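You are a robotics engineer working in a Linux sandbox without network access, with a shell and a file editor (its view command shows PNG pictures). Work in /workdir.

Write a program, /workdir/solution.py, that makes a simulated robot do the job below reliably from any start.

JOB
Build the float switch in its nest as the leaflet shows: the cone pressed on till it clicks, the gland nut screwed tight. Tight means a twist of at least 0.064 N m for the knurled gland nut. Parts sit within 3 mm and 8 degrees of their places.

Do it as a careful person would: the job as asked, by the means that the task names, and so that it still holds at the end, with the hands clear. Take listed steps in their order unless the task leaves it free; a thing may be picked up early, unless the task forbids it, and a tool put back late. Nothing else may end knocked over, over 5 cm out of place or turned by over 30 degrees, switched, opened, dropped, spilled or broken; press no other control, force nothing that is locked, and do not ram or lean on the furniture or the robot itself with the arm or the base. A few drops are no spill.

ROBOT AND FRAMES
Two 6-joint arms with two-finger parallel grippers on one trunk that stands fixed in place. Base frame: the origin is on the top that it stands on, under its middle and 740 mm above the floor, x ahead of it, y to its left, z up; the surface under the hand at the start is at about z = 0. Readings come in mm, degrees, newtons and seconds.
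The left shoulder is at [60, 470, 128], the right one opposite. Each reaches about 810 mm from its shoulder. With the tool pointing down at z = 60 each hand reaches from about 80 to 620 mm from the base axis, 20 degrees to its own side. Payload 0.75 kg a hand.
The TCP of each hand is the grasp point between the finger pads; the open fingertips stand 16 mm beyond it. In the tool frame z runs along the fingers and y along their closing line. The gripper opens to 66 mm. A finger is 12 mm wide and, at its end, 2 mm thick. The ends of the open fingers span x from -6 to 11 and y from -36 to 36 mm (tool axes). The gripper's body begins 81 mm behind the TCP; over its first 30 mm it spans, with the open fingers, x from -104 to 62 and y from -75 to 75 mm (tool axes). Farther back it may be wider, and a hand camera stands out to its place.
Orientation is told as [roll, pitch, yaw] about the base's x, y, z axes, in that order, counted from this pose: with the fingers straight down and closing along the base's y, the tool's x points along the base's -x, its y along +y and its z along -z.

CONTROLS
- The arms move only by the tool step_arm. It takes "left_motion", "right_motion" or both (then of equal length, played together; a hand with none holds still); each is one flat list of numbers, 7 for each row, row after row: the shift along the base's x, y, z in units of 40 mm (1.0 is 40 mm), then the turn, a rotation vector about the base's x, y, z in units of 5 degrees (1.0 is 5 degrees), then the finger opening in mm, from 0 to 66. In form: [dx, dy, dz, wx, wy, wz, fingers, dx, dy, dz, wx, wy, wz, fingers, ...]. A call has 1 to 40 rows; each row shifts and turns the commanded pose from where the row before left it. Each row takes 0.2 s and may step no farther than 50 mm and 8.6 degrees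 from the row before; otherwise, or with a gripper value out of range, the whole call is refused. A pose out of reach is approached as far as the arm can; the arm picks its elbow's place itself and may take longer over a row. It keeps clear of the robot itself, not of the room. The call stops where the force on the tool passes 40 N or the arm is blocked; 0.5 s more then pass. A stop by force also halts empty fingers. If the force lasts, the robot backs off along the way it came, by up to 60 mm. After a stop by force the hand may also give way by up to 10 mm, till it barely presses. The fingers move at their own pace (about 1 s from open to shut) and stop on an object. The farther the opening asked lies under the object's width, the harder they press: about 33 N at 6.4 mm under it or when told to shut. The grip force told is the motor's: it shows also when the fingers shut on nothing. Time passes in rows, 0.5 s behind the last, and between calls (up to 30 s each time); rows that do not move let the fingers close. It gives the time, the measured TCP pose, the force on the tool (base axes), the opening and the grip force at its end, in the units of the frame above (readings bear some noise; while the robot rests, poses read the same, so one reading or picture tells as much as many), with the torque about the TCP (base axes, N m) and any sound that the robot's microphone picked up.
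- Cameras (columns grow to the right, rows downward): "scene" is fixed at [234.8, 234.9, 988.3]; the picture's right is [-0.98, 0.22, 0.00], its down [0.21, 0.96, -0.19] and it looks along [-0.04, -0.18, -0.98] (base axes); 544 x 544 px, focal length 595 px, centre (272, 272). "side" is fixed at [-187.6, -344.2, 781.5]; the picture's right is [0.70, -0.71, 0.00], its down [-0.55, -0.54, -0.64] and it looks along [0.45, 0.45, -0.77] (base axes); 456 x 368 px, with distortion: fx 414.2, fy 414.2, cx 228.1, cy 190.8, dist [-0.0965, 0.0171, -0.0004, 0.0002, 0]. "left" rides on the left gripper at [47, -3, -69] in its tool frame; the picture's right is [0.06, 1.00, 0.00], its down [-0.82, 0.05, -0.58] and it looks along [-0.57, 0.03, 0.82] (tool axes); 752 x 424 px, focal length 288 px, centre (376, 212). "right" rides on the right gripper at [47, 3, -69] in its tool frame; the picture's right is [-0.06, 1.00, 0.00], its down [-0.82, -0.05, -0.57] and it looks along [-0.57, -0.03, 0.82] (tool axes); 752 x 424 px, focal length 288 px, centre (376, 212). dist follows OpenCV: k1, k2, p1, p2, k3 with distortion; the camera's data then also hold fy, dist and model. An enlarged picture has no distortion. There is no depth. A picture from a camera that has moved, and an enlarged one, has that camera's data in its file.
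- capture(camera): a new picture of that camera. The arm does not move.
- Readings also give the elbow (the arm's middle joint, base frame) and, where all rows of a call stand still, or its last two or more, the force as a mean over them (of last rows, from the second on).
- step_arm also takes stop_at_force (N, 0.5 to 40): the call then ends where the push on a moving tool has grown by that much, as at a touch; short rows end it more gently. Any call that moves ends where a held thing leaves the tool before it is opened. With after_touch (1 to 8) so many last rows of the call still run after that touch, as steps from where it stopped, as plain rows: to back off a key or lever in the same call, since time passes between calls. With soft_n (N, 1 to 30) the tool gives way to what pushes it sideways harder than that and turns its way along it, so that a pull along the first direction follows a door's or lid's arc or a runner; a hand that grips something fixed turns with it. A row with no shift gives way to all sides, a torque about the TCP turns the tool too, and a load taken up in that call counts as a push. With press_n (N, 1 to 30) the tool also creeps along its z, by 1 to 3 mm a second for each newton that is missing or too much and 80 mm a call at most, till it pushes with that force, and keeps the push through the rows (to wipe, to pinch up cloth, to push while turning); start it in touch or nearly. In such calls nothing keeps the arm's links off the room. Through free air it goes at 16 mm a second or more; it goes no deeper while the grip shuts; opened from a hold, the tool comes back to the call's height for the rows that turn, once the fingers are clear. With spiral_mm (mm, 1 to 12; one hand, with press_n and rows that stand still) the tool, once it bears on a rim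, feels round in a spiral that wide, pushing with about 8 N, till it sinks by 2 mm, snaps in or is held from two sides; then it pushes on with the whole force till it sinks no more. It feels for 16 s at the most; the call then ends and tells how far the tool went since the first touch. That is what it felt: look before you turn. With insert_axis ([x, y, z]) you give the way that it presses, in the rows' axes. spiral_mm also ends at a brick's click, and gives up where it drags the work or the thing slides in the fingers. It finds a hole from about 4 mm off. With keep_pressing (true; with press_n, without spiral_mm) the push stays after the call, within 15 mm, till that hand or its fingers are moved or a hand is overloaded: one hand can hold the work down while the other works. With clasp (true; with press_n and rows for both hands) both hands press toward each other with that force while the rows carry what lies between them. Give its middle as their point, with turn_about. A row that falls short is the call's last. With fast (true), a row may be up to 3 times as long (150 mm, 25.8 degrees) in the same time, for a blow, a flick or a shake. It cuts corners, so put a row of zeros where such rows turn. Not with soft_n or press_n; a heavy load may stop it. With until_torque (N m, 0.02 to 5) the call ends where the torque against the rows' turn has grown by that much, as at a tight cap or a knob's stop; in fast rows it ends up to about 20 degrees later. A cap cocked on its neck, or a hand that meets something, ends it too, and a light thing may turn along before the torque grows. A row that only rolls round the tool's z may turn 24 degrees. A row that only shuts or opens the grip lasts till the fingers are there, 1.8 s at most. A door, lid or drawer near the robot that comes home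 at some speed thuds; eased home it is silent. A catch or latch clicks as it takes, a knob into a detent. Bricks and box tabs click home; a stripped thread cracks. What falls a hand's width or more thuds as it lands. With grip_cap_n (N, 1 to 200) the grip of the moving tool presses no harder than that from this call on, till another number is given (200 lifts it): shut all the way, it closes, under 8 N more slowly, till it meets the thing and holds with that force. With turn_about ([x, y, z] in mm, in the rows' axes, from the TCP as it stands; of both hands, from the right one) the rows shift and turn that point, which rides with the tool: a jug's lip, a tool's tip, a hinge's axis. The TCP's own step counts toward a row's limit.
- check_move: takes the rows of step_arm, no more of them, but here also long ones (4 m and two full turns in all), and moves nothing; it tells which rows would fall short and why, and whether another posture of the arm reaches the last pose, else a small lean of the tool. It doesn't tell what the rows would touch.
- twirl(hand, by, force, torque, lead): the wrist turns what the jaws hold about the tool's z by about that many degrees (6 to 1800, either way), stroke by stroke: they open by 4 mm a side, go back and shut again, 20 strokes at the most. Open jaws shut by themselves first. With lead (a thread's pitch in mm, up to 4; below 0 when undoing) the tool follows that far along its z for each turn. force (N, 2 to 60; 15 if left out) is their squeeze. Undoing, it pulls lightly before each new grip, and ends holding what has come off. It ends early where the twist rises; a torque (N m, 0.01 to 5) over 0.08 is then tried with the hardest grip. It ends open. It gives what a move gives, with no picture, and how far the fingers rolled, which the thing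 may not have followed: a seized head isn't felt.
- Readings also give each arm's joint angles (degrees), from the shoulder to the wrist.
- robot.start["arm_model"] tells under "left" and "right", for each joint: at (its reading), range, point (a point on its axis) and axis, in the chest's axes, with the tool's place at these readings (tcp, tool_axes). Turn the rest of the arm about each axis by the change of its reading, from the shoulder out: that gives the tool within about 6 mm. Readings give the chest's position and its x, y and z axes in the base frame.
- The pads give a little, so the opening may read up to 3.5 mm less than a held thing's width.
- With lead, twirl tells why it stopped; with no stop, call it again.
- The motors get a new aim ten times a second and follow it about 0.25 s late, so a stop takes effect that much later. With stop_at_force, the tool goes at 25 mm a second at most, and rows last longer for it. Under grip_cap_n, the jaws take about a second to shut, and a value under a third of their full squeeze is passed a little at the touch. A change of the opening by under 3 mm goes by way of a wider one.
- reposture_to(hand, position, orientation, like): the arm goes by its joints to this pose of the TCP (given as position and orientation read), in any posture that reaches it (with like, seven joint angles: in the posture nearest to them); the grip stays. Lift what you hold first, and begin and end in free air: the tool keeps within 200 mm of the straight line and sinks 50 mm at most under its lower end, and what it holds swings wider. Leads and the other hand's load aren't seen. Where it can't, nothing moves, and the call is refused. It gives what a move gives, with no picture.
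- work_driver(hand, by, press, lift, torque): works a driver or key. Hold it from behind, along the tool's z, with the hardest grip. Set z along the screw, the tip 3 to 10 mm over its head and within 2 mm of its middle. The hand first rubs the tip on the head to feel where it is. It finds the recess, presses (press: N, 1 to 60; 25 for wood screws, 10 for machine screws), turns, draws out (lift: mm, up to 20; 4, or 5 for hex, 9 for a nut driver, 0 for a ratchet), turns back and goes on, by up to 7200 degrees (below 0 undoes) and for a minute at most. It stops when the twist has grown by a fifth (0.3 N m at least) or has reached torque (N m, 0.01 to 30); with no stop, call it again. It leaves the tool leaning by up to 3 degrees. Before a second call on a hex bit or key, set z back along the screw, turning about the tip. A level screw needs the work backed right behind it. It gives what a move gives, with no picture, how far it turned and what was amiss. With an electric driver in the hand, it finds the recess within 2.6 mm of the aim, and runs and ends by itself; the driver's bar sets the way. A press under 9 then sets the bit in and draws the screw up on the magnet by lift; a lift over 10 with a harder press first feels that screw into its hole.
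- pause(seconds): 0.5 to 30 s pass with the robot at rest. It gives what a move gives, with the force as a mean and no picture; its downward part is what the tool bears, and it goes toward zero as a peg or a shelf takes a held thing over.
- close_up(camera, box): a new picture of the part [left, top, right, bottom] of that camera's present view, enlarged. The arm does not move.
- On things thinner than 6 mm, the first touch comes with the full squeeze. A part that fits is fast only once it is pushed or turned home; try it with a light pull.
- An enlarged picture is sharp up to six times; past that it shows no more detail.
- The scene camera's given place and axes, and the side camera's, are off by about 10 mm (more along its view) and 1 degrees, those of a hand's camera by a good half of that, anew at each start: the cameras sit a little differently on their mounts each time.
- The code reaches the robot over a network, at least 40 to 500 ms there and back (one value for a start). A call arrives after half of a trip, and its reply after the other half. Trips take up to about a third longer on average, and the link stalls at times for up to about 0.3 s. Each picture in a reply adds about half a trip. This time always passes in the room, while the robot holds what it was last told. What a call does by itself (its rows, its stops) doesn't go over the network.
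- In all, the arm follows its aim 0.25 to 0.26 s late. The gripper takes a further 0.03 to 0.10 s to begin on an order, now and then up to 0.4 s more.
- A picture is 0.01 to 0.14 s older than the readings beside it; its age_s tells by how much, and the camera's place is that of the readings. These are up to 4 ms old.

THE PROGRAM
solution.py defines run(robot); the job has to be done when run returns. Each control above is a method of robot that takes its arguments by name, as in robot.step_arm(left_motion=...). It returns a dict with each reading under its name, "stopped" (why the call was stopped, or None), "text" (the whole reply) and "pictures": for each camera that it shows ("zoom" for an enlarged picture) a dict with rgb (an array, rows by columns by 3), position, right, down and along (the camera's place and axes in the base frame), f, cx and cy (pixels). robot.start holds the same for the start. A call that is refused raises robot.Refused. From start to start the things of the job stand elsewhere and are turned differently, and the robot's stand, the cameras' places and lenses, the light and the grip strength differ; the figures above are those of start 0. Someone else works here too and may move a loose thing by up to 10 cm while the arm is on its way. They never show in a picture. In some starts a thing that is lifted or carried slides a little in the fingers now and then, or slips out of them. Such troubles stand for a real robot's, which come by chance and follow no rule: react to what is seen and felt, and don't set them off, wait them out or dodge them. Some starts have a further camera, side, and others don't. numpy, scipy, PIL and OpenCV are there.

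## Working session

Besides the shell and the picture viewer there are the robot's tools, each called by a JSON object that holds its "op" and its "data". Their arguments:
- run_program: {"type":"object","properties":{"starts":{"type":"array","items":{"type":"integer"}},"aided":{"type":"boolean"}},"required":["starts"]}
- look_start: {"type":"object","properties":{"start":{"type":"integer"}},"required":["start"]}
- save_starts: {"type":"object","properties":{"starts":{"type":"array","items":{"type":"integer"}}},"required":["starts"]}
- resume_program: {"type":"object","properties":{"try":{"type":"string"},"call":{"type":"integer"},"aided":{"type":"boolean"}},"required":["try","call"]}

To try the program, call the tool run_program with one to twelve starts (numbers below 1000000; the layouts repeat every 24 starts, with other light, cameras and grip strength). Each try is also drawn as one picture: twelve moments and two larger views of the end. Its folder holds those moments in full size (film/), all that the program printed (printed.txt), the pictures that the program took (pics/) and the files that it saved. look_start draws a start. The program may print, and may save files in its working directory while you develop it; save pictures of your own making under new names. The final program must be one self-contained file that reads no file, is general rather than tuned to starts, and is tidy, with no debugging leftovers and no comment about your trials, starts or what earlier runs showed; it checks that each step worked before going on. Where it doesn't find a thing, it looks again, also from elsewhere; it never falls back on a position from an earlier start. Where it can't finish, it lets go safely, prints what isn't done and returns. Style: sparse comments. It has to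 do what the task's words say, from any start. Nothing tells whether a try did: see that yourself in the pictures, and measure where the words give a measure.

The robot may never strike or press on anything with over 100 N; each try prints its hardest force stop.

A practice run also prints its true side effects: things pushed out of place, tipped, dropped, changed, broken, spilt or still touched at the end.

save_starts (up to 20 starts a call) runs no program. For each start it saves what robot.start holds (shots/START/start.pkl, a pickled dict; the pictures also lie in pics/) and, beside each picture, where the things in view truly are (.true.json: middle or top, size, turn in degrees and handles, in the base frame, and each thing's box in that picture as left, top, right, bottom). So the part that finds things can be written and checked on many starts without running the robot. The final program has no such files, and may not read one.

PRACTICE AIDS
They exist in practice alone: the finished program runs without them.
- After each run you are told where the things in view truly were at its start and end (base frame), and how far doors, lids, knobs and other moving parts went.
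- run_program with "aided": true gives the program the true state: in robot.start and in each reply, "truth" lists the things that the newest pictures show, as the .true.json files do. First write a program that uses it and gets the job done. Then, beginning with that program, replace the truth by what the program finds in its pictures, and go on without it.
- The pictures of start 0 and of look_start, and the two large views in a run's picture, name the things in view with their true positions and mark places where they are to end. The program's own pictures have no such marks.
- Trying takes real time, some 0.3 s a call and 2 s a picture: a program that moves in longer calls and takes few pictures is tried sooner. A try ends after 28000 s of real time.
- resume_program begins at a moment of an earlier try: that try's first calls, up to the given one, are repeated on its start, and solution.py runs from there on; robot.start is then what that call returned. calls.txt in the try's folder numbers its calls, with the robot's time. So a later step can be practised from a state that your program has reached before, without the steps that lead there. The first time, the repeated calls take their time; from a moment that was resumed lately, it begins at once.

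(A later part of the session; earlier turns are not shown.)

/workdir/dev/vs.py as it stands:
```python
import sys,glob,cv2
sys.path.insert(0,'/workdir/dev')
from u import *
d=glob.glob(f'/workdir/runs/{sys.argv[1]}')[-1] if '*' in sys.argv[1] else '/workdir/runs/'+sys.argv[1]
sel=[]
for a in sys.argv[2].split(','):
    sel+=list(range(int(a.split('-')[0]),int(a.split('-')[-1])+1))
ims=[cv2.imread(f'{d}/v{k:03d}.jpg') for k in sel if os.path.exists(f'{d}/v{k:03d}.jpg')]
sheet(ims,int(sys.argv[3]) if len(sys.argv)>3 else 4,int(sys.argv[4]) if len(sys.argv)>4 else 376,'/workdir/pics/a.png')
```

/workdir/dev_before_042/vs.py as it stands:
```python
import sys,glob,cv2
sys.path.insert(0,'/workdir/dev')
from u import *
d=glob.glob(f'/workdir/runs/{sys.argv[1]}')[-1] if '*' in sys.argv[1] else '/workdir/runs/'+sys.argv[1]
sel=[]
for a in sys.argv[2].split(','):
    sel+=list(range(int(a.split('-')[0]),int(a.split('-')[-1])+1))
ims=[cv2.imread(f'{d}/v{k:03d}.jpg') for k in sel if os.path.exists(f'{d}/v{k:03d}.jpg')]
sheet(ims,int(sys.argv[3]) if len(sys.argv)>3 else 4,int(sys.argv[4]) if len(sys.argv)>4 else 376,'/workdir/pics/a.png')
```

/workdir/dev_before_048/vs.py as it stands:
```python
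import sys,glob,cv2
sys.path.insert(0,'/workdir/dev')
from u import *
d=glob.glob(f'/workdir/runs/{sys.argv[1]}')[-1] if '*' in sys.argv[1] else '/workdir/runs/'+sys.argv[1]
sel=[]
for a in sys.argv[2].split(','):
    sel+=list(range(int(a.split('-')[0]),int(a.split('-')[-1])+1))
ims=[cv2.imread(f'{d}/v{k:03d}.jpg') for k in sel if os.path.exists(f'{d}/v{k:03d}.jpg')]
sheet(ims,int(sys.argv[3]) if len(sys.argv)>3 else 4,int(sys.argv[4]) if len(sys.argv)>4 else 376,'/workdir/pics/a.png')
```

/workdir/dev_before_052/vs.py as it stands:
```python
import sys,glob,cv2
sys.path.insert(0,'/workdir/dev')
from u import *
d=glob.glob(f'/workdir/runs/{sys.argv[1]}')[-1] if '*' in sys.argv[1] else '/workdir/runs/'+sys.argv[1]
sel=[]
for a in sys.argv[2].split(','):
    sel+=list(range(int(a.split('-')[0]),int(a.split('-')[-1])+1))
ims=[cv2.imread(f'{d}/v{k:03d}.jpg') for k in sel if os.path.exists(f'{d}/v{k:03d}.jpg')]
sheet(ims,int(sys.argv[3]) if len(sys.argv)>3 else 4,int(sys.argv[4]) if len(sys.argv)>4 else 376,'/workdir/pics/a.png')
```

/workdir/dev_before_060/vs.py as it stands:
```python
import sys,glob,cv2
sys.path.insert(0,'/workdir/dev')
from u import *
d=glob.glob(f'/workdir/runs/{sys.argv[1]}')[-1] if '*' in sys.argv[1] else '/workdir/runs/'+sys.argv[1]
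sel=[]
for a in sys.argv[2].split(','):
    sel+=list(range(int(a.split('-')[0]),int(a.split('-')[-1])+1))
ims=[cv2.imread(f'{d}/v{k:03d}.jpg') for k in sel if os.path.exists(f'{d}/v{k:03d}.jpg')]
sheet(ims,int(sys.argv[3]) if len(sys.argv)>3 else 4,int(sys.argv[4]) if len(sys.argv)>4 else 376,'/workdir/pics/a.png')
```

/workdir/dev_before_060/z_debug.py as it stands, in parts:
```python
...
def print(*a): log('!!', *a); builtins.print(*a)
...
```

```bash
cd /workdir; cat runs/067_start448/printed.txt; grep -n -A120 "DROP nut" runs/067_start448/log.txt | cut -c1-190 | grep -v "^[0-9]*-       T" | head -110
```

```text
DROP gasket [ 95. 166.  91.]
Mishap: the left arm was stopped on its way. Trying again.
The gasket has slipped out of the fingers.
DROP nut [ 85.  27. 153.]
Mishap: the left arm was stopped on its way. Trying again.
The gland nut has slipped out of the fingers.
Mishap: the left hand has met something. Trying again.
Mishap: the left hand has met something. Trying again.
Mishap: the left hand has met something. Trying again.
Mishap: the left hand has met something. Trying again.
Mishap: the left hand has met something. Trying again.
Mishap: the left hand has met something. Trying again.
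Giving up: the left hand has met something. Not done: fitting the gland nut, tightening the gland nut.
While withdrawing: the left hand has met something.
474:!! DROP nut [ 85.  27. 153.]
476-travel(left, [ 98.    18.96 151.85]) FAILED the left arm was stopped on its way #246 t404
477-fit_in(left) FAILED the left arm was stopped on its way #246 t404
478-add(nut) FAILED the left arm was stopped on its way #246 t404
479-!! Mishap: the left arm was stopped on its way. Trying again.
480-!! The gland nut has slipped out of the fingers.
482-set_fingers(8.00) -> None gap 8.0 sq 0.0 F [-0.7  8.3 -0.8] z 153.6 #247(+1) t405
483-back_off() -> None  #247(+1) t405
484-== (nut) #247 t405
486-travel(left, [114.31  38.52 184.  ]) -> None miss [ 0.74  1.13 -1.39  0.22  0.18  0.01] stance [-82.92 435.73 185.39 132.91   0.05] #248(+1) t406
487-   [77] cone sup 0.86 n 102 loc 0.00 at [99.69 20.29 50.9 ] tilt [ 0.01 -0.01] yaw -74
488-landmark(left, ., nut, [ 98.89  20.14 100.  ]) -> [ 99.7   20.28 100.77]  #249(+0) t406
491-   [78] nut sup 0.07 n 117 loc 0.00 at [ 94.59  24.41 102.82] tilt [-15.26   8.25] yaw -65
492-travel(left, [ 90.68  42.69 184.  ]) -> None miss [-1.49  0.75 -0.44  0.09 -0.21 -0.36] stance [ -85.69  429.08  184.44 -163.95    0.01] #251(+2) t419
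493-   [79] cone sup 0.87 n 114 loc 0.00 at [99.18 19.91 51.08] tilt [0.07 0.06] yaw -74
494-landmark(left, ., nut, [ 98.89  20.14 100.  ]) -> [ 99.25  19.97 100.92]  #252(+0) t419
496-   [80] nut sup 0.25 n 64 loc 0.00 at [93.21 26.76 86.51] tilt [-36.78  42.14] yaw 75
497-travel(left, [ 80.5    4.71 184.  ]) -> None miss [-0.14  1.07  0.78  0.29 -0.14  0.55] stance [-87.45 466.62 183.22 -53.1   -0.29] #253(+1) t425
498-   [81] cone sup 0.65 n 102 loc 0.00 at [99.61 19.56 51.38] tilt [0.06 0.08] yaw -74
499-landmark(left, ., nut, [ 98.89  20.14 100.  ]) -> [ 99.68  19.64 101.17]  #254(+0) t425
500-   [82] nut sup 0.11 n 132 loc 0.00 at [ 80.48  21.67 111.52] tilt [-30.37 -31.24] yaw -51
501-inspect(left, nut) -> False  #254(+7) t425
503-travel(left, [309.9 469.8 280. ]) -> None miss [ 0.04 -1.11 -3.39 -0.41  0.3  -0.15] stance [  0.26 249.96 283.39  -0.1   -0.3 ] #255(+1) t433
504-   [83] nut sup 0.45 n 98 loc 0.84 at [34.21 82.44  0.09] tilt [-0.22 -0.18] yaw -1
505-survey((nut)) -> None {'nest': [99.0, 20.0, 0.0], 'rest': [145.0, -221.0, 0.0], 'nut': [34.0, 82.0, 0.0], 'cup': [99.0, 20.0, 8.0], 'guide': [99.0, 20.0, 12.0], 'ball': [99.0, 20.0, 12.0
506-choose(nut, [34.13 82.4   0.  ], True) -> ((left, 4.89, 0.00), 6.30)  #257(+0) t433
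508-travel(left, [34.13 82.4  78.  ]) -> None miss [ 0.06 -7.03  4.06 -0.76 -0.09 -0.44] stance [-93.88 381.25  73.94  14.32   0.77] #258(+1) t439
511-   [84] nut sup 0.29 n 102 loc 0.80 at [41.5  76.79 -0.34] tilt [-0.05  0.03] yaw -1
512-settle([41.5  76.8  44.67], 2.00) -> None miss [0.07 0.68 0.59] [0.07 0.25 0.45] #261(+2) t442
514-   [85] nut sup 0.22 n 185 loc 0.71 at [36.79 76.39 -0.26] tilt [-0.09 -0.12] yaw -1
515-settle([36.79 76.4  41.77], 1.20) -> None miss [-0.41 -0.39 -0.7 ] [-0.22  0.18  0.94] #263(+1) t443
518-settle([36.79 76.4  22.77], 0.90) -> None miss [-0.27 -0.49  0.28] [-0.29  0.11 -0.19] #265(+1) t446
520-set_fingers(0) -> None gap 24.0 sq 28.4 F [0.3 2.2 3.3] z 22.5 #266(+1) t447
522-grasp(left, nut, [36.79 76.4  -0.23], 25) -> None  #267(+2) t449
523-pick(nut) -> True gap 23.9 offsets [-1.87 -0.39  0.14  3.44 -1.97  3.47] #267(+13) t449
524-== (left) #267 t449
526-travel(left, [ 99.39  19.79 152.69]) -> None miss [ 0.63  1.43  2.57 -0.31  0.08  0.01] stance [-85.08 453.11 150.13  46.79   0.26] #268(+1) t454
527-   [86] nut sup 0.55 n 155 loc 0.00 at [ 6.72  0.03 13.04] tilt [-0.05  0.38] yaw 102
528-   [86] cone sup 0.72 n 147 loc 0.00 at [99.86 19.85 50.66] tilt [-0.09  0.01] yaw -74
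529-landmark(left, ., nut, [ 98.87  20.15 100.  ]) -> [ 99.77  19.86 100.56]  #269(+0) t454
531-settle([104.96  15.62 143.61], 1.50, [ 6.72  0.03 13.04], 4) -> None miss [ 0.26  0.33 -0.67] [-0.19 -0.04  0.17] #270(+1) t455
540-settle([104.96  15.62 126.41], 1.00, [ 6.72  0.03 13.04], 2) -> None miss [ 0.39 -0.4   0.1 ] [ 0.26 -0.01 -0.22] #278(+8) t463
541-   [87] nut sup 0.43 n 152 loc 0.00 at [ 5.95 -0.31  9.03] tilt [-0.06  0.38] yaw 102
542-   [87] cone sup 0.74 n 155 loc 0.00 at [99.49 19.67 50.9 ] tilt [-0.01 -0.04] yaw -74
543-landmark(left, ., nut, [ 99.77  19.86 100.56]) -> [ 99.48  19.63 100.76]  #279(+0) t463
553-settle([104.3   16.15 122.6 ], 0.50, [ 5.95 -0.31  9.03], 2) -> None miss [ 0.32 -0.55  0.6 ] [-0.47 -0.01 -0.1 ] #288(+9) t472
554-   [88] nut sup 0.40 n 152 loc 0.00 at [ 5.77 -0.11 -0.79] tilt [-1.21  1.27] yaw 101
555-   [88] cone sup 0.76 n 162 loc 0.00 at [99.74 19.78 51.16] tilt [ 0.03 -0.02] yaw -74
556-landmark(left, ., nut, [ 99.48  19.63 100.76]) -> [ 99.77  19.76 100.99]  #289(+0) t472
566-settle([104.37  16.25 113.12], 0.50, [ 5.77 -0.11 -0.79], 2) -> None miss [-0.02  0.64 -2.62] [ 0.64 -0.07  0.14] #298(+9) t481
567-   [89] nut sup 0.40 n 143 loc 0.00 at [ 5.63  0.25 -0.77] tilt [-2.07  1.35] yaw 101
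568-   [89] cone sup 0.78 n 169 loc 0.00 at [99.67 19.69 50.76] tilt [-0.1  -0.04] yaw -74
569-landmark(left, ., nut, [ 99.77  19.76 100.99]) -> [ 99.56  19.65 100.65]  #299(+0) t481
573-   >> 303 ['stops so far: 1, the hardest at 40 N', 'stopped in row 2 (left hand): the force on the tool passed its limit at 40 N (the readings are from after the stop); the commanded pos
575-settle([103.84  15.94 112.87], 0.45, [ 5.63  0.25 -0.77], 2.50) FAILED the left hand has met something #303 t485
576-line_up(left, [ 99.77  19.86 100.56]) FAILED the left hand has met something #303 t485
577-fit_in(left) FAILED the left hand has met something #303 t485
578-add(nut) FAILED the left hand has met something #303 t485
579-!! Mishap: the left hand has met something. Trying again.
580-   >> 304 ['stops so far: 1, the hardest at 40 N']
582-   [90] nut sup 0.48 n 116 loc 0.00 at [ 5.83  0.12 -0.98] tilt [-2.76  1.58] yaw 101
583-choose(nut, [200.  75.   0.]) -> ((left, 2.79, 0.00), 42.75)  #305(+0) t488
584-   >> 306 ['stops so far: 1, the hardest at 40 N']
586-travel(left, [205.74  74.95  24.43]) -> None miss [ 3.1  -3.38  7.48 -1.27 -0.12  0.2 ] stance [-69.97 416.68  16.95  71.22  -2.34] #306(+1) t492
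587-   [91] nut sup 0.34 n 117 loc 0.00 at [ 6.08  0.04 -1.21] tilt [-3.28  1.72] yaw 101
588-   >> 308 ['stops so far: 1, the hardest at 40 N']
590-   >> 309 ['stops so far: 2, the hardest at 54 N', 'stopped in row 3 (left hand): the force on the tool passed its limit at 54 N (the readings are from after the stop); the commanded pos
592-settle([205.82  75.     4.34], 3.00) FAILED the left hand has met something #309 t495
593-set_down(left) FAILED the left hand has met something #309 t495
594-back_off() FAILED the left hand has met something #309 t495
```

```bash
cd /workdir; python3 dev/vs.py 067_start448 83-88 3 1500; python3 - <<'E'
import cv2
print(cv2.imread('/workdir/pics/a.png').shape)
E
```

```text
(2346, 4500, 3)
```

View /workdir/pics/a.png

```text
read_image /workdir/pics/a.png failed: ret.returncode=1, ret.stderr=b'convert: the picture is 4500x2346 pixels; each side may be at most 4096\n'
```

```bash
cd /workdir; python3 dev/vs.py 067_start448 83-88 3 560
```

```text
(no output)
```

View /workdir/pics/a.png

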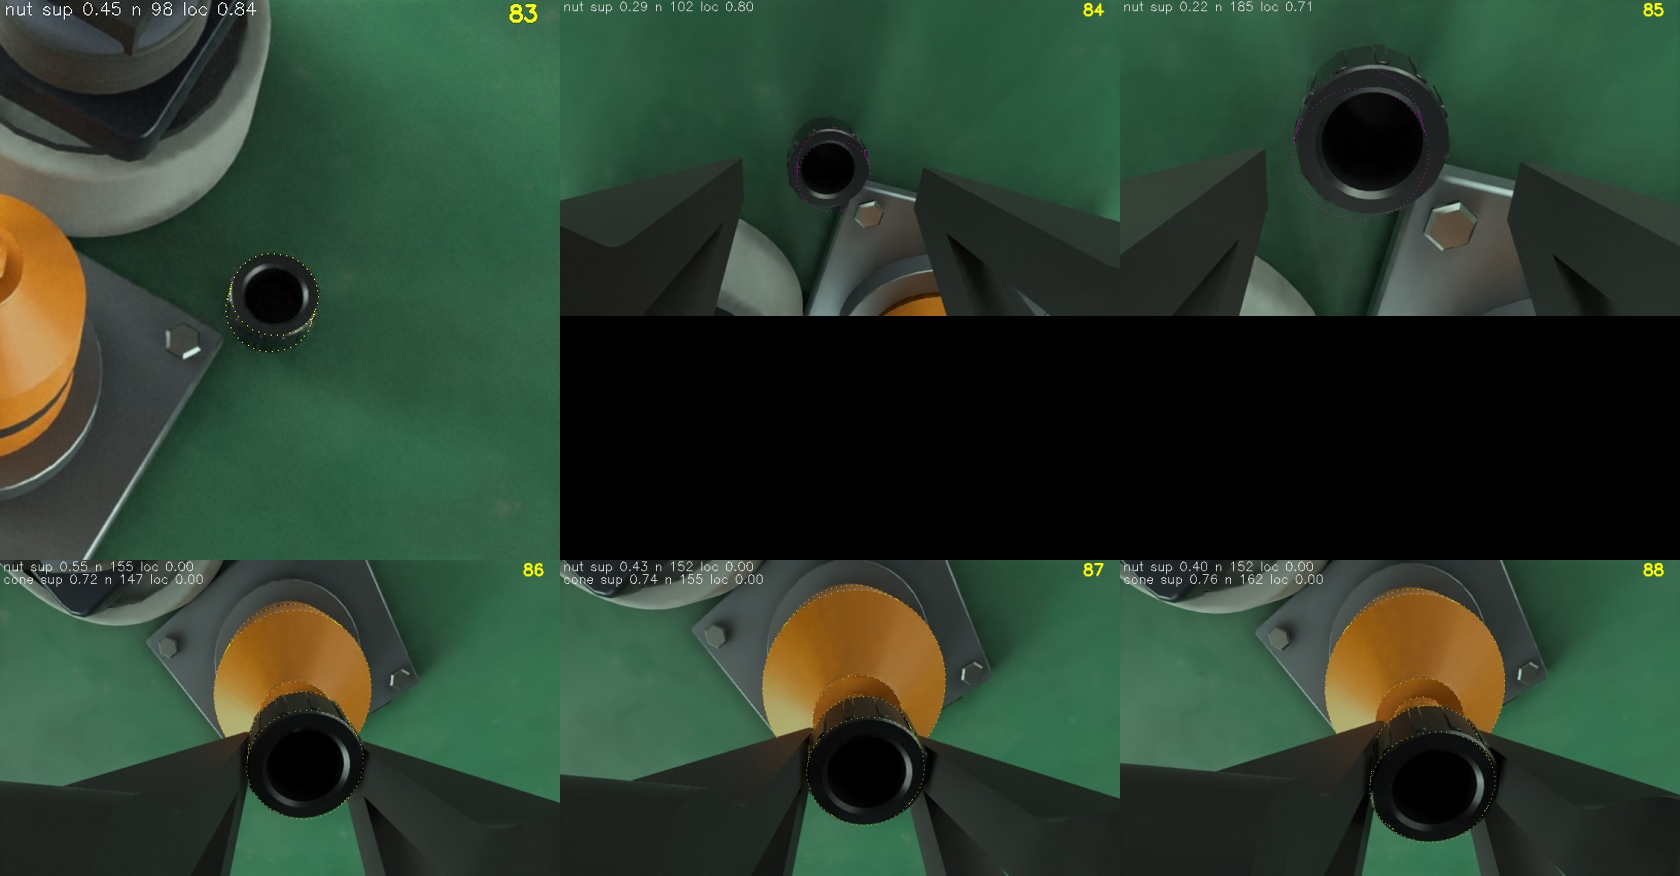

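```bash
cd /workdir; cat dev/lib.py | head -40; cat dev/u.py | head -40; ls runs/067_start448/pics | sed -n 1,12p; ls runs | tail -30 | tr '\n' ' '; sed -n 1,270p dev/c_fit.py
```

```text
import glob,sys
sys.path.insert(0,'/workdir/dev')
from u import *
for f in sorted(glob.glob('/workdir/dev/[a-h]_*.py')): exec(compile(open(f).read(),f,'exec'))
np.set_printoptions(precision=2,suppress=True,linewidth=200)
def draw(view,things,hiders=(),im=None,col=(0,255,255),k=1,sp=5.0):
    if im is None: im=cv2.resize(np.clip(view.image[:,:,::-1],0,255).astype(np.uint8),None,fx=k,fy=k,interpolation=cv2.INTER_CUBIC)
    for i,(s,p) in enumerate(things):
        e=visible_edges(view,s,p,list(hiders)+[t for j,t in enumerate(things) if j!=i],sp)
        for u in e[1]:
            x,y=ip((u+.5)*k-.5); im[max(y,0):y+1+(k>1),max(x,0):x+1+(k>1)]=col
    return im
import types
_mod=sys.modules['sol']=types.ModuleType('sol')
for _k,_v in list(globals().items()):
    if isinstance(_v,type): setattr(_mod,_k,_v)
class _Robot: pass
_mod._Robot=_Robot
def state(run,n): return pickle.load(open(f'/workdir/runs/{run}/state_{n}.pkl','rb'))[0]
def view_at(bench,eye,path):
    pic=load(path)
    if eye in bench.arms: bench.arms[eye].read_pose(View.told_camera(pic)@bench.calibration.told[eye].inv())
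    return View(pic,bench.calibration.camera(eye),bench.gains.get(eye))
import cv2,pickle,numpy as np,json,glob,os
def proj(c,P):
    d=np.array(P,float)-c['position']; z=d@np.array(c['along']); x=d@np.array(c['right'])/z; y=d@np.array(c['down'])/z
    if 'dist' in c:
        k=c['dist']; r2=x*x+y*y; s=1+k[0]*r2+k[1]*r2*r2; x,y=x*s,y*s
    return np.stack([c['cx']+c['f']*x,c['cy']+c['f']*y],-1)
def ip(p): return tuple(int(round(v)) for v in p)
def start(i): return pickle.load(open(f'/workdir/shots/{i}/start.pkl','rb'))
def truth(i):
    T={}
    for f in glob.glob(f'/workdir/shots/{i}/pics/*.true.json'):
        for t in json.load(open(f))['things']: T[t['name']]=t
    return T
def load(f):
    c=json.load(open(f[:-4]+'.json'))
    for k in ('position','right','down','along'): c[k]=np.array(c[k],float)
    c['rgb']=cv2.imread(f)[:,:,::-1].copy()
    return c
def sheet(ims,cols,w,path):
    ims=[cv2.resize(i,(w,int(round(i.shape[0]*w/i.shape[1]))),interpolation=cv2.INTER_AREA if i.shape[1]>w else cv2.INTER_CUBIC) for i in ims]
    rows=[]
    for k in range(0,len(ims),cols):
        r=ims[k:k+cols]; h=max(i.shape[0] for i in r)
        r=[np.pad(i,((0,h-i.shape[0]),(0,0),(0,0))) for i in r]
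        r+= [np.zeros((h,w,3),np.uint8)]*(cols-len(r))
        rows.append(np.hstack(r))
    cv2.imwrite(path,np.vstack(rows))
def last(n=0): return sorted(glob.glob('/workdir/runs/*'))[-1-n]
000_left.json
000_left.png
000_right.json
000_right.png
000_scene.json
000_scene.png
000_side.json
000_side.png
001_zoom.json
001_zoom.png
005_scene.json
005_scene.png
061_start443 061_start444 061_start445 062_start440 062_start443 063_start440 064_start440 065_start446 065_start447 065_start448 065_start449 065_start450 065_start451 065_start452 065_start453 065_start454 065_start455 065_start456 065_start457 066_start449 067_start446 067_start447 067_start448 067_start450 067_start451 067_start452 067_start453 067_start454 067_start455 067_start456 
# ---------------------------------------------------------------- pictures

def ramp(x, low, high):
    return np.clip((x - low) / (high - low), 0, 1)


class View:
    """A picture with its camera. Colours are scaled so that the bench mat looks the same in any light."""
    MAT = np.array([62.0, 118.0, 86.0])

    def __init__(self, picture, camera=None, gain=None):
        self.camera = camera or self.told_camera(picture)
        self.f = float(picture["f"])
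        self.centre = np.array([picture["cx"], picture["cy"]], float) - 0.5
        raw = np.asarray(picture["rgb"], np.float32)
        self.size = np.array(raw.shape[1::-1])
        self.gain = self.mat_gain(raw) if gain is None else gain
        self.image = cv2.GaussianBlur(raw, (0, 0), 0.7) * np.float32(1 if self.gain is None else self.gain)

    @staticmethod
    def told_camera(picture):
        u, _, v = np.linalg.svd(np.column_stack([picture[k] for k in ("right", "down", "along")]))
        return Pose(picture["position"], u @ v)

    @classmethod
    def mat_gain(cls, raw):
        small = cv2.blur(raw, (5, 5))[::4, ::4].reshape(-1, 3)
        green = small[(small[:, 1] > 1.3 * small[:, 0]) & (small[:, 1] > 1.08 * small[:, 2]) & (small[:, 1] > 25)]
        return cls.MAT / np.median(green, 0) if len(green) > 0.15 * len(small) else None

    def project(self, points):
        local = self.camera.inv()(points)
        return self.centre + self.f * local[..., :2] / np.maximum(local[..., 2:], 1e-3)

    def rays(self, uv):
        xy = (np.asarray(uv, float) - self.centre) / self.f
        return unit(np.concatenate([xy, np.ones_like(xy[..., :1])], -1)) @ self.camera.R.T

    def on_level(self, uv, z):
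        rays = self.rays(uv)
        return self.camera.p + rays * (z - self.camera.p[2]) / rays[..., 2:]

    def within(self, uv, margin=0):
        return ((uv >= margin) & (uv <= self.size - 1 - margin)).all(-1)

    def scale(self, point):
        """Pixels per mm at a point."""
        return self.f / max(self.camera.inv()(point)[2], 1.0)

    def sample(self, uv, image=None):
        uv = uv.astype(np.float32)
        return cv2.remap(self.image if image is None else image, uv[..., 0], uv[..., 1], cv2.INTER_LINEAR,
                         borderMode=cv2.BORDER_REPLICATE)


def likeness(colour, rgb):
    """How well (0 to 1) colours fit a colour's name."""
    r, g, b = rgb[..., 0] + 4, rgb[..., 1] + 4, rgb[..., 2] + 4
    if colour == "orange":
        return ramp(r / g, 1.1, 1.35) * ramp(r / b, 1.5, 2.2)
    if colour == "blue":
        return ramp(b / r, 1.5, 2.0) * ramp(b / g, 1.2, 1.5)
    if colour == "tan":
        return ramp(r / b, 1.3, 1.55) * ramp(r / g, 1.35, 1.22) * ramp(r / g, 0.95, 1.05)
    if colour == "dark":
        return ramp(g - r, 42, 15) * ramp(g, 105, 75) * ramp(b / r, 2.0, 1.6) * ramp(r / b, 1.9, 1.45)
    mat = ramp(g / r, 1.25, 1.55) * ramp(g / b, 1.05, 1.2)
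    if colour == "mat":
        return mat
    plain = (1 - mat) * ramp(r / b, 1.9, 1.45) * ramp(b / r, 2.0, 1.55)
    if colour == "black":
        return ramp(g, 85, 55) * np.maximum(plain, ramp(g, 45, 30) * ramp(r / b, 1.9, 1.45) * ramp(b / r, 2.0, 1.55))
    if colour == "white":
        return plain * ramp(g, 90, 150)
    return plain


class Fit:
    def __init__(self, pose, support=0.0, count=0, information=None):
        self.pose, self.support, self.count, self.information = pose, support, count, information


def visible_edges(view, solids, pose, hiders, spacing):
    """Edge points in view: place, pixel, pixel normal, colour, and whether the thing lies on either side."""
    eye = pose.inv()(view.camera.p)
    step = spacing / view.scale(pose.p)
    parts = [solid.edges(eye, step) for solid in solids]
    colours = np.concatenate([[solid.colour] * len(part) for solid, part in zip(solids, parts)])
    edges = np.vstack(parts)
    points = pose(edges[:, :3])
    uv = view.project(points)
    along = view.project(points + 0.1 * edges[:, 3:6] @ pose.R.T) - uv
    lifted = points + 0.15 * edges[:, 6:] @ pose.R.T - view.camera.p
    far = np.linalg.norm(lifted, axis=1)
    keep = view.within(uv, 3) & (np.linalg.norm(along, axis=1) > 0.02 * view.scale(pose.p))
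    keep[keep] = depth_of([(solids, pose), *hiders], view.camera.p, unit(lifted[keep])) > far[keep] - 0.1
    points, uv, colours, far = points[keep], uv[keep], colours[keep], far[keep]
    normal = unit(along[keep][:, ::-1] * [1, -1])
    own, free = [], np.ones(len(uv), bool)
    for side in (-2.0, 2.0):
        rays = view.rays(uv + side * normal)
        own.append(np.isfinite(depth_of([(solids, pose)], view.camera.p, rays)))
        free &= depth_of(hiders, view.camera.p, rays) > far - 1
    return points[free], uv[free], normal[free], colours[free], np.column_stack(own)[free]


def edge_candidates(view, uv, normal, colours, own, reach, best=4):
    """For each edge point the offsets and weights of the likeliest picture edges along its normal."""
    offsets = np.arange(-reach - 3, reach + 4, dtype=float)
    tangent = normal[:, ::-1] * [1, -1]
    line = uv[:, None] + offsets[:, None] * normal[:, None]
    profile = sum(view.sample(line + k * tangent[:, None]) for k in (-2.4, -0.8, 0.8, 2.4)) / 4
    slope = np.linalg.norm(profile[:, 2:] - profile[:, :-2], axis=2)
    left, mid, right = slope[:, 1:-3], slope[:, 2:-2], slope[:, 3:-1]
    weight = mid ** 2 / (mid ** 2 + 12.0 ** 2) * ((mid >= left) & (mid > right)) * view.within(line[:, 3:-3], 1)
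    sides = profile[:, :-6], profile[:, 6:]
    for colour in set(colours):
        rows = colours == colour
        like = [likeness(colour, side[rows]) for side in sides]
        mat = [likeness("mat", side[rows]) for side in sides]
        factor = 0.1 + 0.9 * np.maximum(*like)
        for k in (0, 1):
            factor = factor * np.where(own[rows, k, None], 1 - 0.8 * mat[k], 1 - 0.5 * like[k])
        weight[rows] *= factor
    place = offsets[3:-3] + np.clip((left - right) / (2 * np.minimum(left + right - 2 * mid, -1e-6)), -0.5, 0.5)
    order = np.argsort(-weight, axis=1)[:, :best]
    return np.take_along_axis(place, order, 1), np.take_along_axis(weight, order, 1)


def pixel_jacobian(view, points, normal, origin):
    local = view.camera.inv()(points)
    push = np.column_stack([normal, -(normal * local[:, :2]).sum(1) / local[:, 2]]) * view.f / local[:, 2:]
    push = push @ view.camera.R.T
    return np.hstack([push, np.cross(points - origin, push)])


def fit(view, solids, guess, spread, hiders=(), tries=40):
    """Fits a shape to the edges in a picture. spread is the guess's doubt: 3 shifts (mm), 3 turns (rad)."""
    spread = np.array(spread, float)
    prior = np.diag(1 / spread ** 2)
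    pose, result = guess, Fit(guess)
    random = np.random.default_rng(0)
    for stage in range(4):
        points, uv, normal, colours, own = visible_edges(view, solids, pose, hiders, 5.0)
        if len(uv) < 12:
            return Fit(guess)
        J = pixel_jacobian(view, points, normal, pose.p)
        doubt = np.percentile(np.linalg.norm(J * spread, axis=1), 80)
        reach = int(np.clip(2.2 * doubt, 5, 70)) if stage == 0 else (8, 4, 4)[stage - 1]
        place, weight = edge_candidates(view, uv, normal, colours, own, reach, 6 if stage == 0 else 3)
        back = pose.to(guess)
        steps = np.zeros((tries if stage == 0 else 1, 6))
        steps[1:] = random.normal(size=(len(steps) - 1, 6)) * spread
        outer = (J[:, :, None] * J[:, None]).reshape(-1, 36)
        for width in np.geomspace(max(reach / 5, 1.2), 1.5 if stage == 0 else 0.8, 10 if stage == 0 else 5):
            miss = place - (steps @ J.T)[:, :, None]
            w = weight * np.exp(-0.5 * (miss / width) ** 2)
            w /= w.sum(2, keepdims=True) + 0.1
            information = (w.sum(2) @ outer).reshape(-1, 6, 6) / (3 * width) ** 2
            pull = (w * place).sum(2) @ J / (3 * width) ** 2 + prior @ back
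            steps = np.linalg.solve(information + prior, pull[..., None])[..., 0]
        miss = place - (steps @ J.T)[:, :, None]
        match = (weight * np.exp(-0.5 * (miss / 1.3) ** 2)).max(2)
        k = np.argmax(match.sum(1) - (((steps - back) / spread) ** 2).sum(1))
        pose = pose.moved(steps[k])
        result = Fit(pose, float(match[k].mean()), len(uv), information[k])
    return result


def refit(view, solids, guess, narrow, wide, hiders, enough):
    """Fits a shape close to the guess, unless it clearly fits better farther off."""
    near, far = (fit(view, solids, guess, spread, hiders, 80) for spread in (narrow, wide))

    def merit(found):
        return found.support * min(found.count / (0.9 * near.count + 1), 1)

    for step in np.random.default_rng(0).normal(size=(24, 6)) * wide * [1, 1, 1, 2, 2, 2]:
        if max(near.support, merit(far)) >= enough:
            break
        far = max(far, fit(view, solids, far.pose.moved(step), wide, hiders, 80), key=merit)
    return far if merit(far) > near.support + 0.1 else near


def locate(view, solids, guess, reach, hiders=()):
    """Slides a shape's coloured silhouette up to reach mm across the picture; gives the best pose and its score."""
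    edges = np.vstack([solid.edges(guess.inv()(view.camera.p), 4.0)[:, :3] for solid in solids])
    outline = view.project(guess(edges))
    low, high = outline.min(0), outline.max(0)
    cell = max((high - low).max() / 60, 0.7)
    scale = view.scale(guess.p) / cell
    band, shift = max(2, int(4 * scale)), int(math.ceil(reach * scale))
    pad = band + shift + 1
    u, v = (low[k] + cell * np.arange(-pad, (high - low)[k] / cell + pad) for k in (0, 1))
    grid = np.stack(np.meshgrid(u, v), -1)
    rgb = view.sample(grid, cv2.blur(view.image, (int(cell) | 1,) * 2))
    seen = view.within(grid)
    if hiders:
        seen &= (depth_of(hiders, view.camera.p, view.rays(grid).reshape(-1, 3)) > norm(guess.p - view.camera.p)
                 ).reshape(seen.shape)
    inner = grid[shift:len(v) - shift, shift:len(u) - shift]
    rays = view.rays(inner).reshape(-1, 3)
    depths = np.array([depth_of([([solid], guess)], view.camera.p, rays).reshape(inner.shape[:2]) for solid in solids])
    body = np.isfinite(depths.min(0))
    rim = ndimage.binary_dilation(body, iterations=band) & ~body

    def total(image, mask):
        return cv2.matchTemplate((image * seen).astype(np.float32), mask.astype(np.float32), cv2.TM_CCORR)

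    def area(mask):
        return np.maximum(total(1, mask), 0.4 * mask.sum() + 1e-6)

    like = [likeness(solid.colour, rgb) for solid in solids]
    inside = sum(total(image, body & (depths.argmin(0) == k)) for k, image in enumerate(like)) / area(body)
    score = inside - 0.7 * total(like[0], rim) / area(rim)
    row, column = np.unravel_index(np.argmax(score), score.shape)
    middle = guess(edges.mean(0))
    ray = view.rays(view.project(middle) + cell * np.array([column - shift, row - shift]))
    axis = guess.R[:, 2] if abs(guess.R[:, 2] @ ray) > 0.4 else UP
    spot = view.camera.p + ray * ((middle - view.camera.p) @ axis) / (ray @ axis)
    return guess.shifted(spot - middle), float(score[row, column])


def find_leaflet(view):
    """Searches, coarse to fine, for the face with paper inside its edges and mat outside."""
    evidence = (likeness("white", view.image) - likeness("mat", view.image)).astype(np.float32)
    across, up = np.linspace(-190, 190, 12), np.linspace(20, 280, 6)
    best = np.zeros(3)
    for reach, step, span, notch, band in ((700, 28, 180, 8, 26), (32, 8, 8, 2, 12), (8, 2, 2, 0.5, 6)):
        inside = [leaflet_face(across, [band]), leaflet_face([band - 210, 210 - band], up),
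                  leaflet_face(across[1::3], up[1:4])]
        outside = [leaflet_face(across, [-2 * band]), leaflet_face([-210 - band, 210 + band], up)]
        points = np.vstack(inside + outside)
        signs = np.where(np.arange(len(points)) < sum(map(len, inside)), 1.0, -1.0)
        shifts = np.arange(-reach, reach + 1, step)
        spots = np.stack(np.meshgrid(shifts, shifts, [0]), -1).reshape(-1, 3) + [*best[:2], 0]
        options = []
        for yaw in best[2] + np.arange(-span, span + notch, notch) * DEG:
            uv = view.project(spots[:, None] + upright((0, 0, 0), yaw)(points))
            scores = (view.sample(uv, evidence) * view.within(uv)) @ signs / len(signs)
            options.append((scores.max(), *spots[scores.argmax(), :2], yaw))
        score, *best = max(options)
    return upright((*best[:2], 0), best[2]), score


def blobs(view, colour, level, inner, outer, blind):
    """Spots on the bench, best first, where a disc or ring of a colour lies with mat around it."""
    cell = 2.5 if outer < 40 else 5.0
    grid = np.stack(np.meshgrid(np.arange(-450, 750, cell), np.arange(-750, 750, cell), [level]), -1)[:, :, 0]
    uv = view.project(grid)
    blur = max(0.4 * cell * view.scale(view.on_level(view.centre, 0)), 0.3)
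    rgb = view.sample(uv, cv2.GaussianBlur(view.image, (0, 0), blur))
    seen = (view.within(uv) & (view.sample(uv, blind) == 0)).astype(np.float32)
    like, mat = likeness(colour, rgb), likeness("mat", rgb)
    size = math.ceil((1.3 * outer + 14) / cell)
    r = cell * np.hypot(*np.mgrid[-size:size + 1, -size:size + 1])

    def mean(image, mask):
        mask = mask.astype(np.float32) / mask.sum()
        return cv2.filter2D(image * seen, -1, mask) / np.maximum(cv2.filter2D(seen, -1, mask), 0.6)

    around = (r > 1.3 * outer + 5) & (r <= size * cell)
    score = mean(like, (r >= inner) & (r <= outer)) * (0.2 + 0.8 * mean(mat, around))
    if inner:
        score *= mean(mat, r < inner - 6)
    peaks = (score == ndimage.maximum_filter(score, int(outer / cell) * 2 + 3)) & (score > 0.12)
    order = np.argsort(-score[peaks])
    return list(zip(grid[peaks][order] * [1, 1, 0], score[peaks][order]))
```

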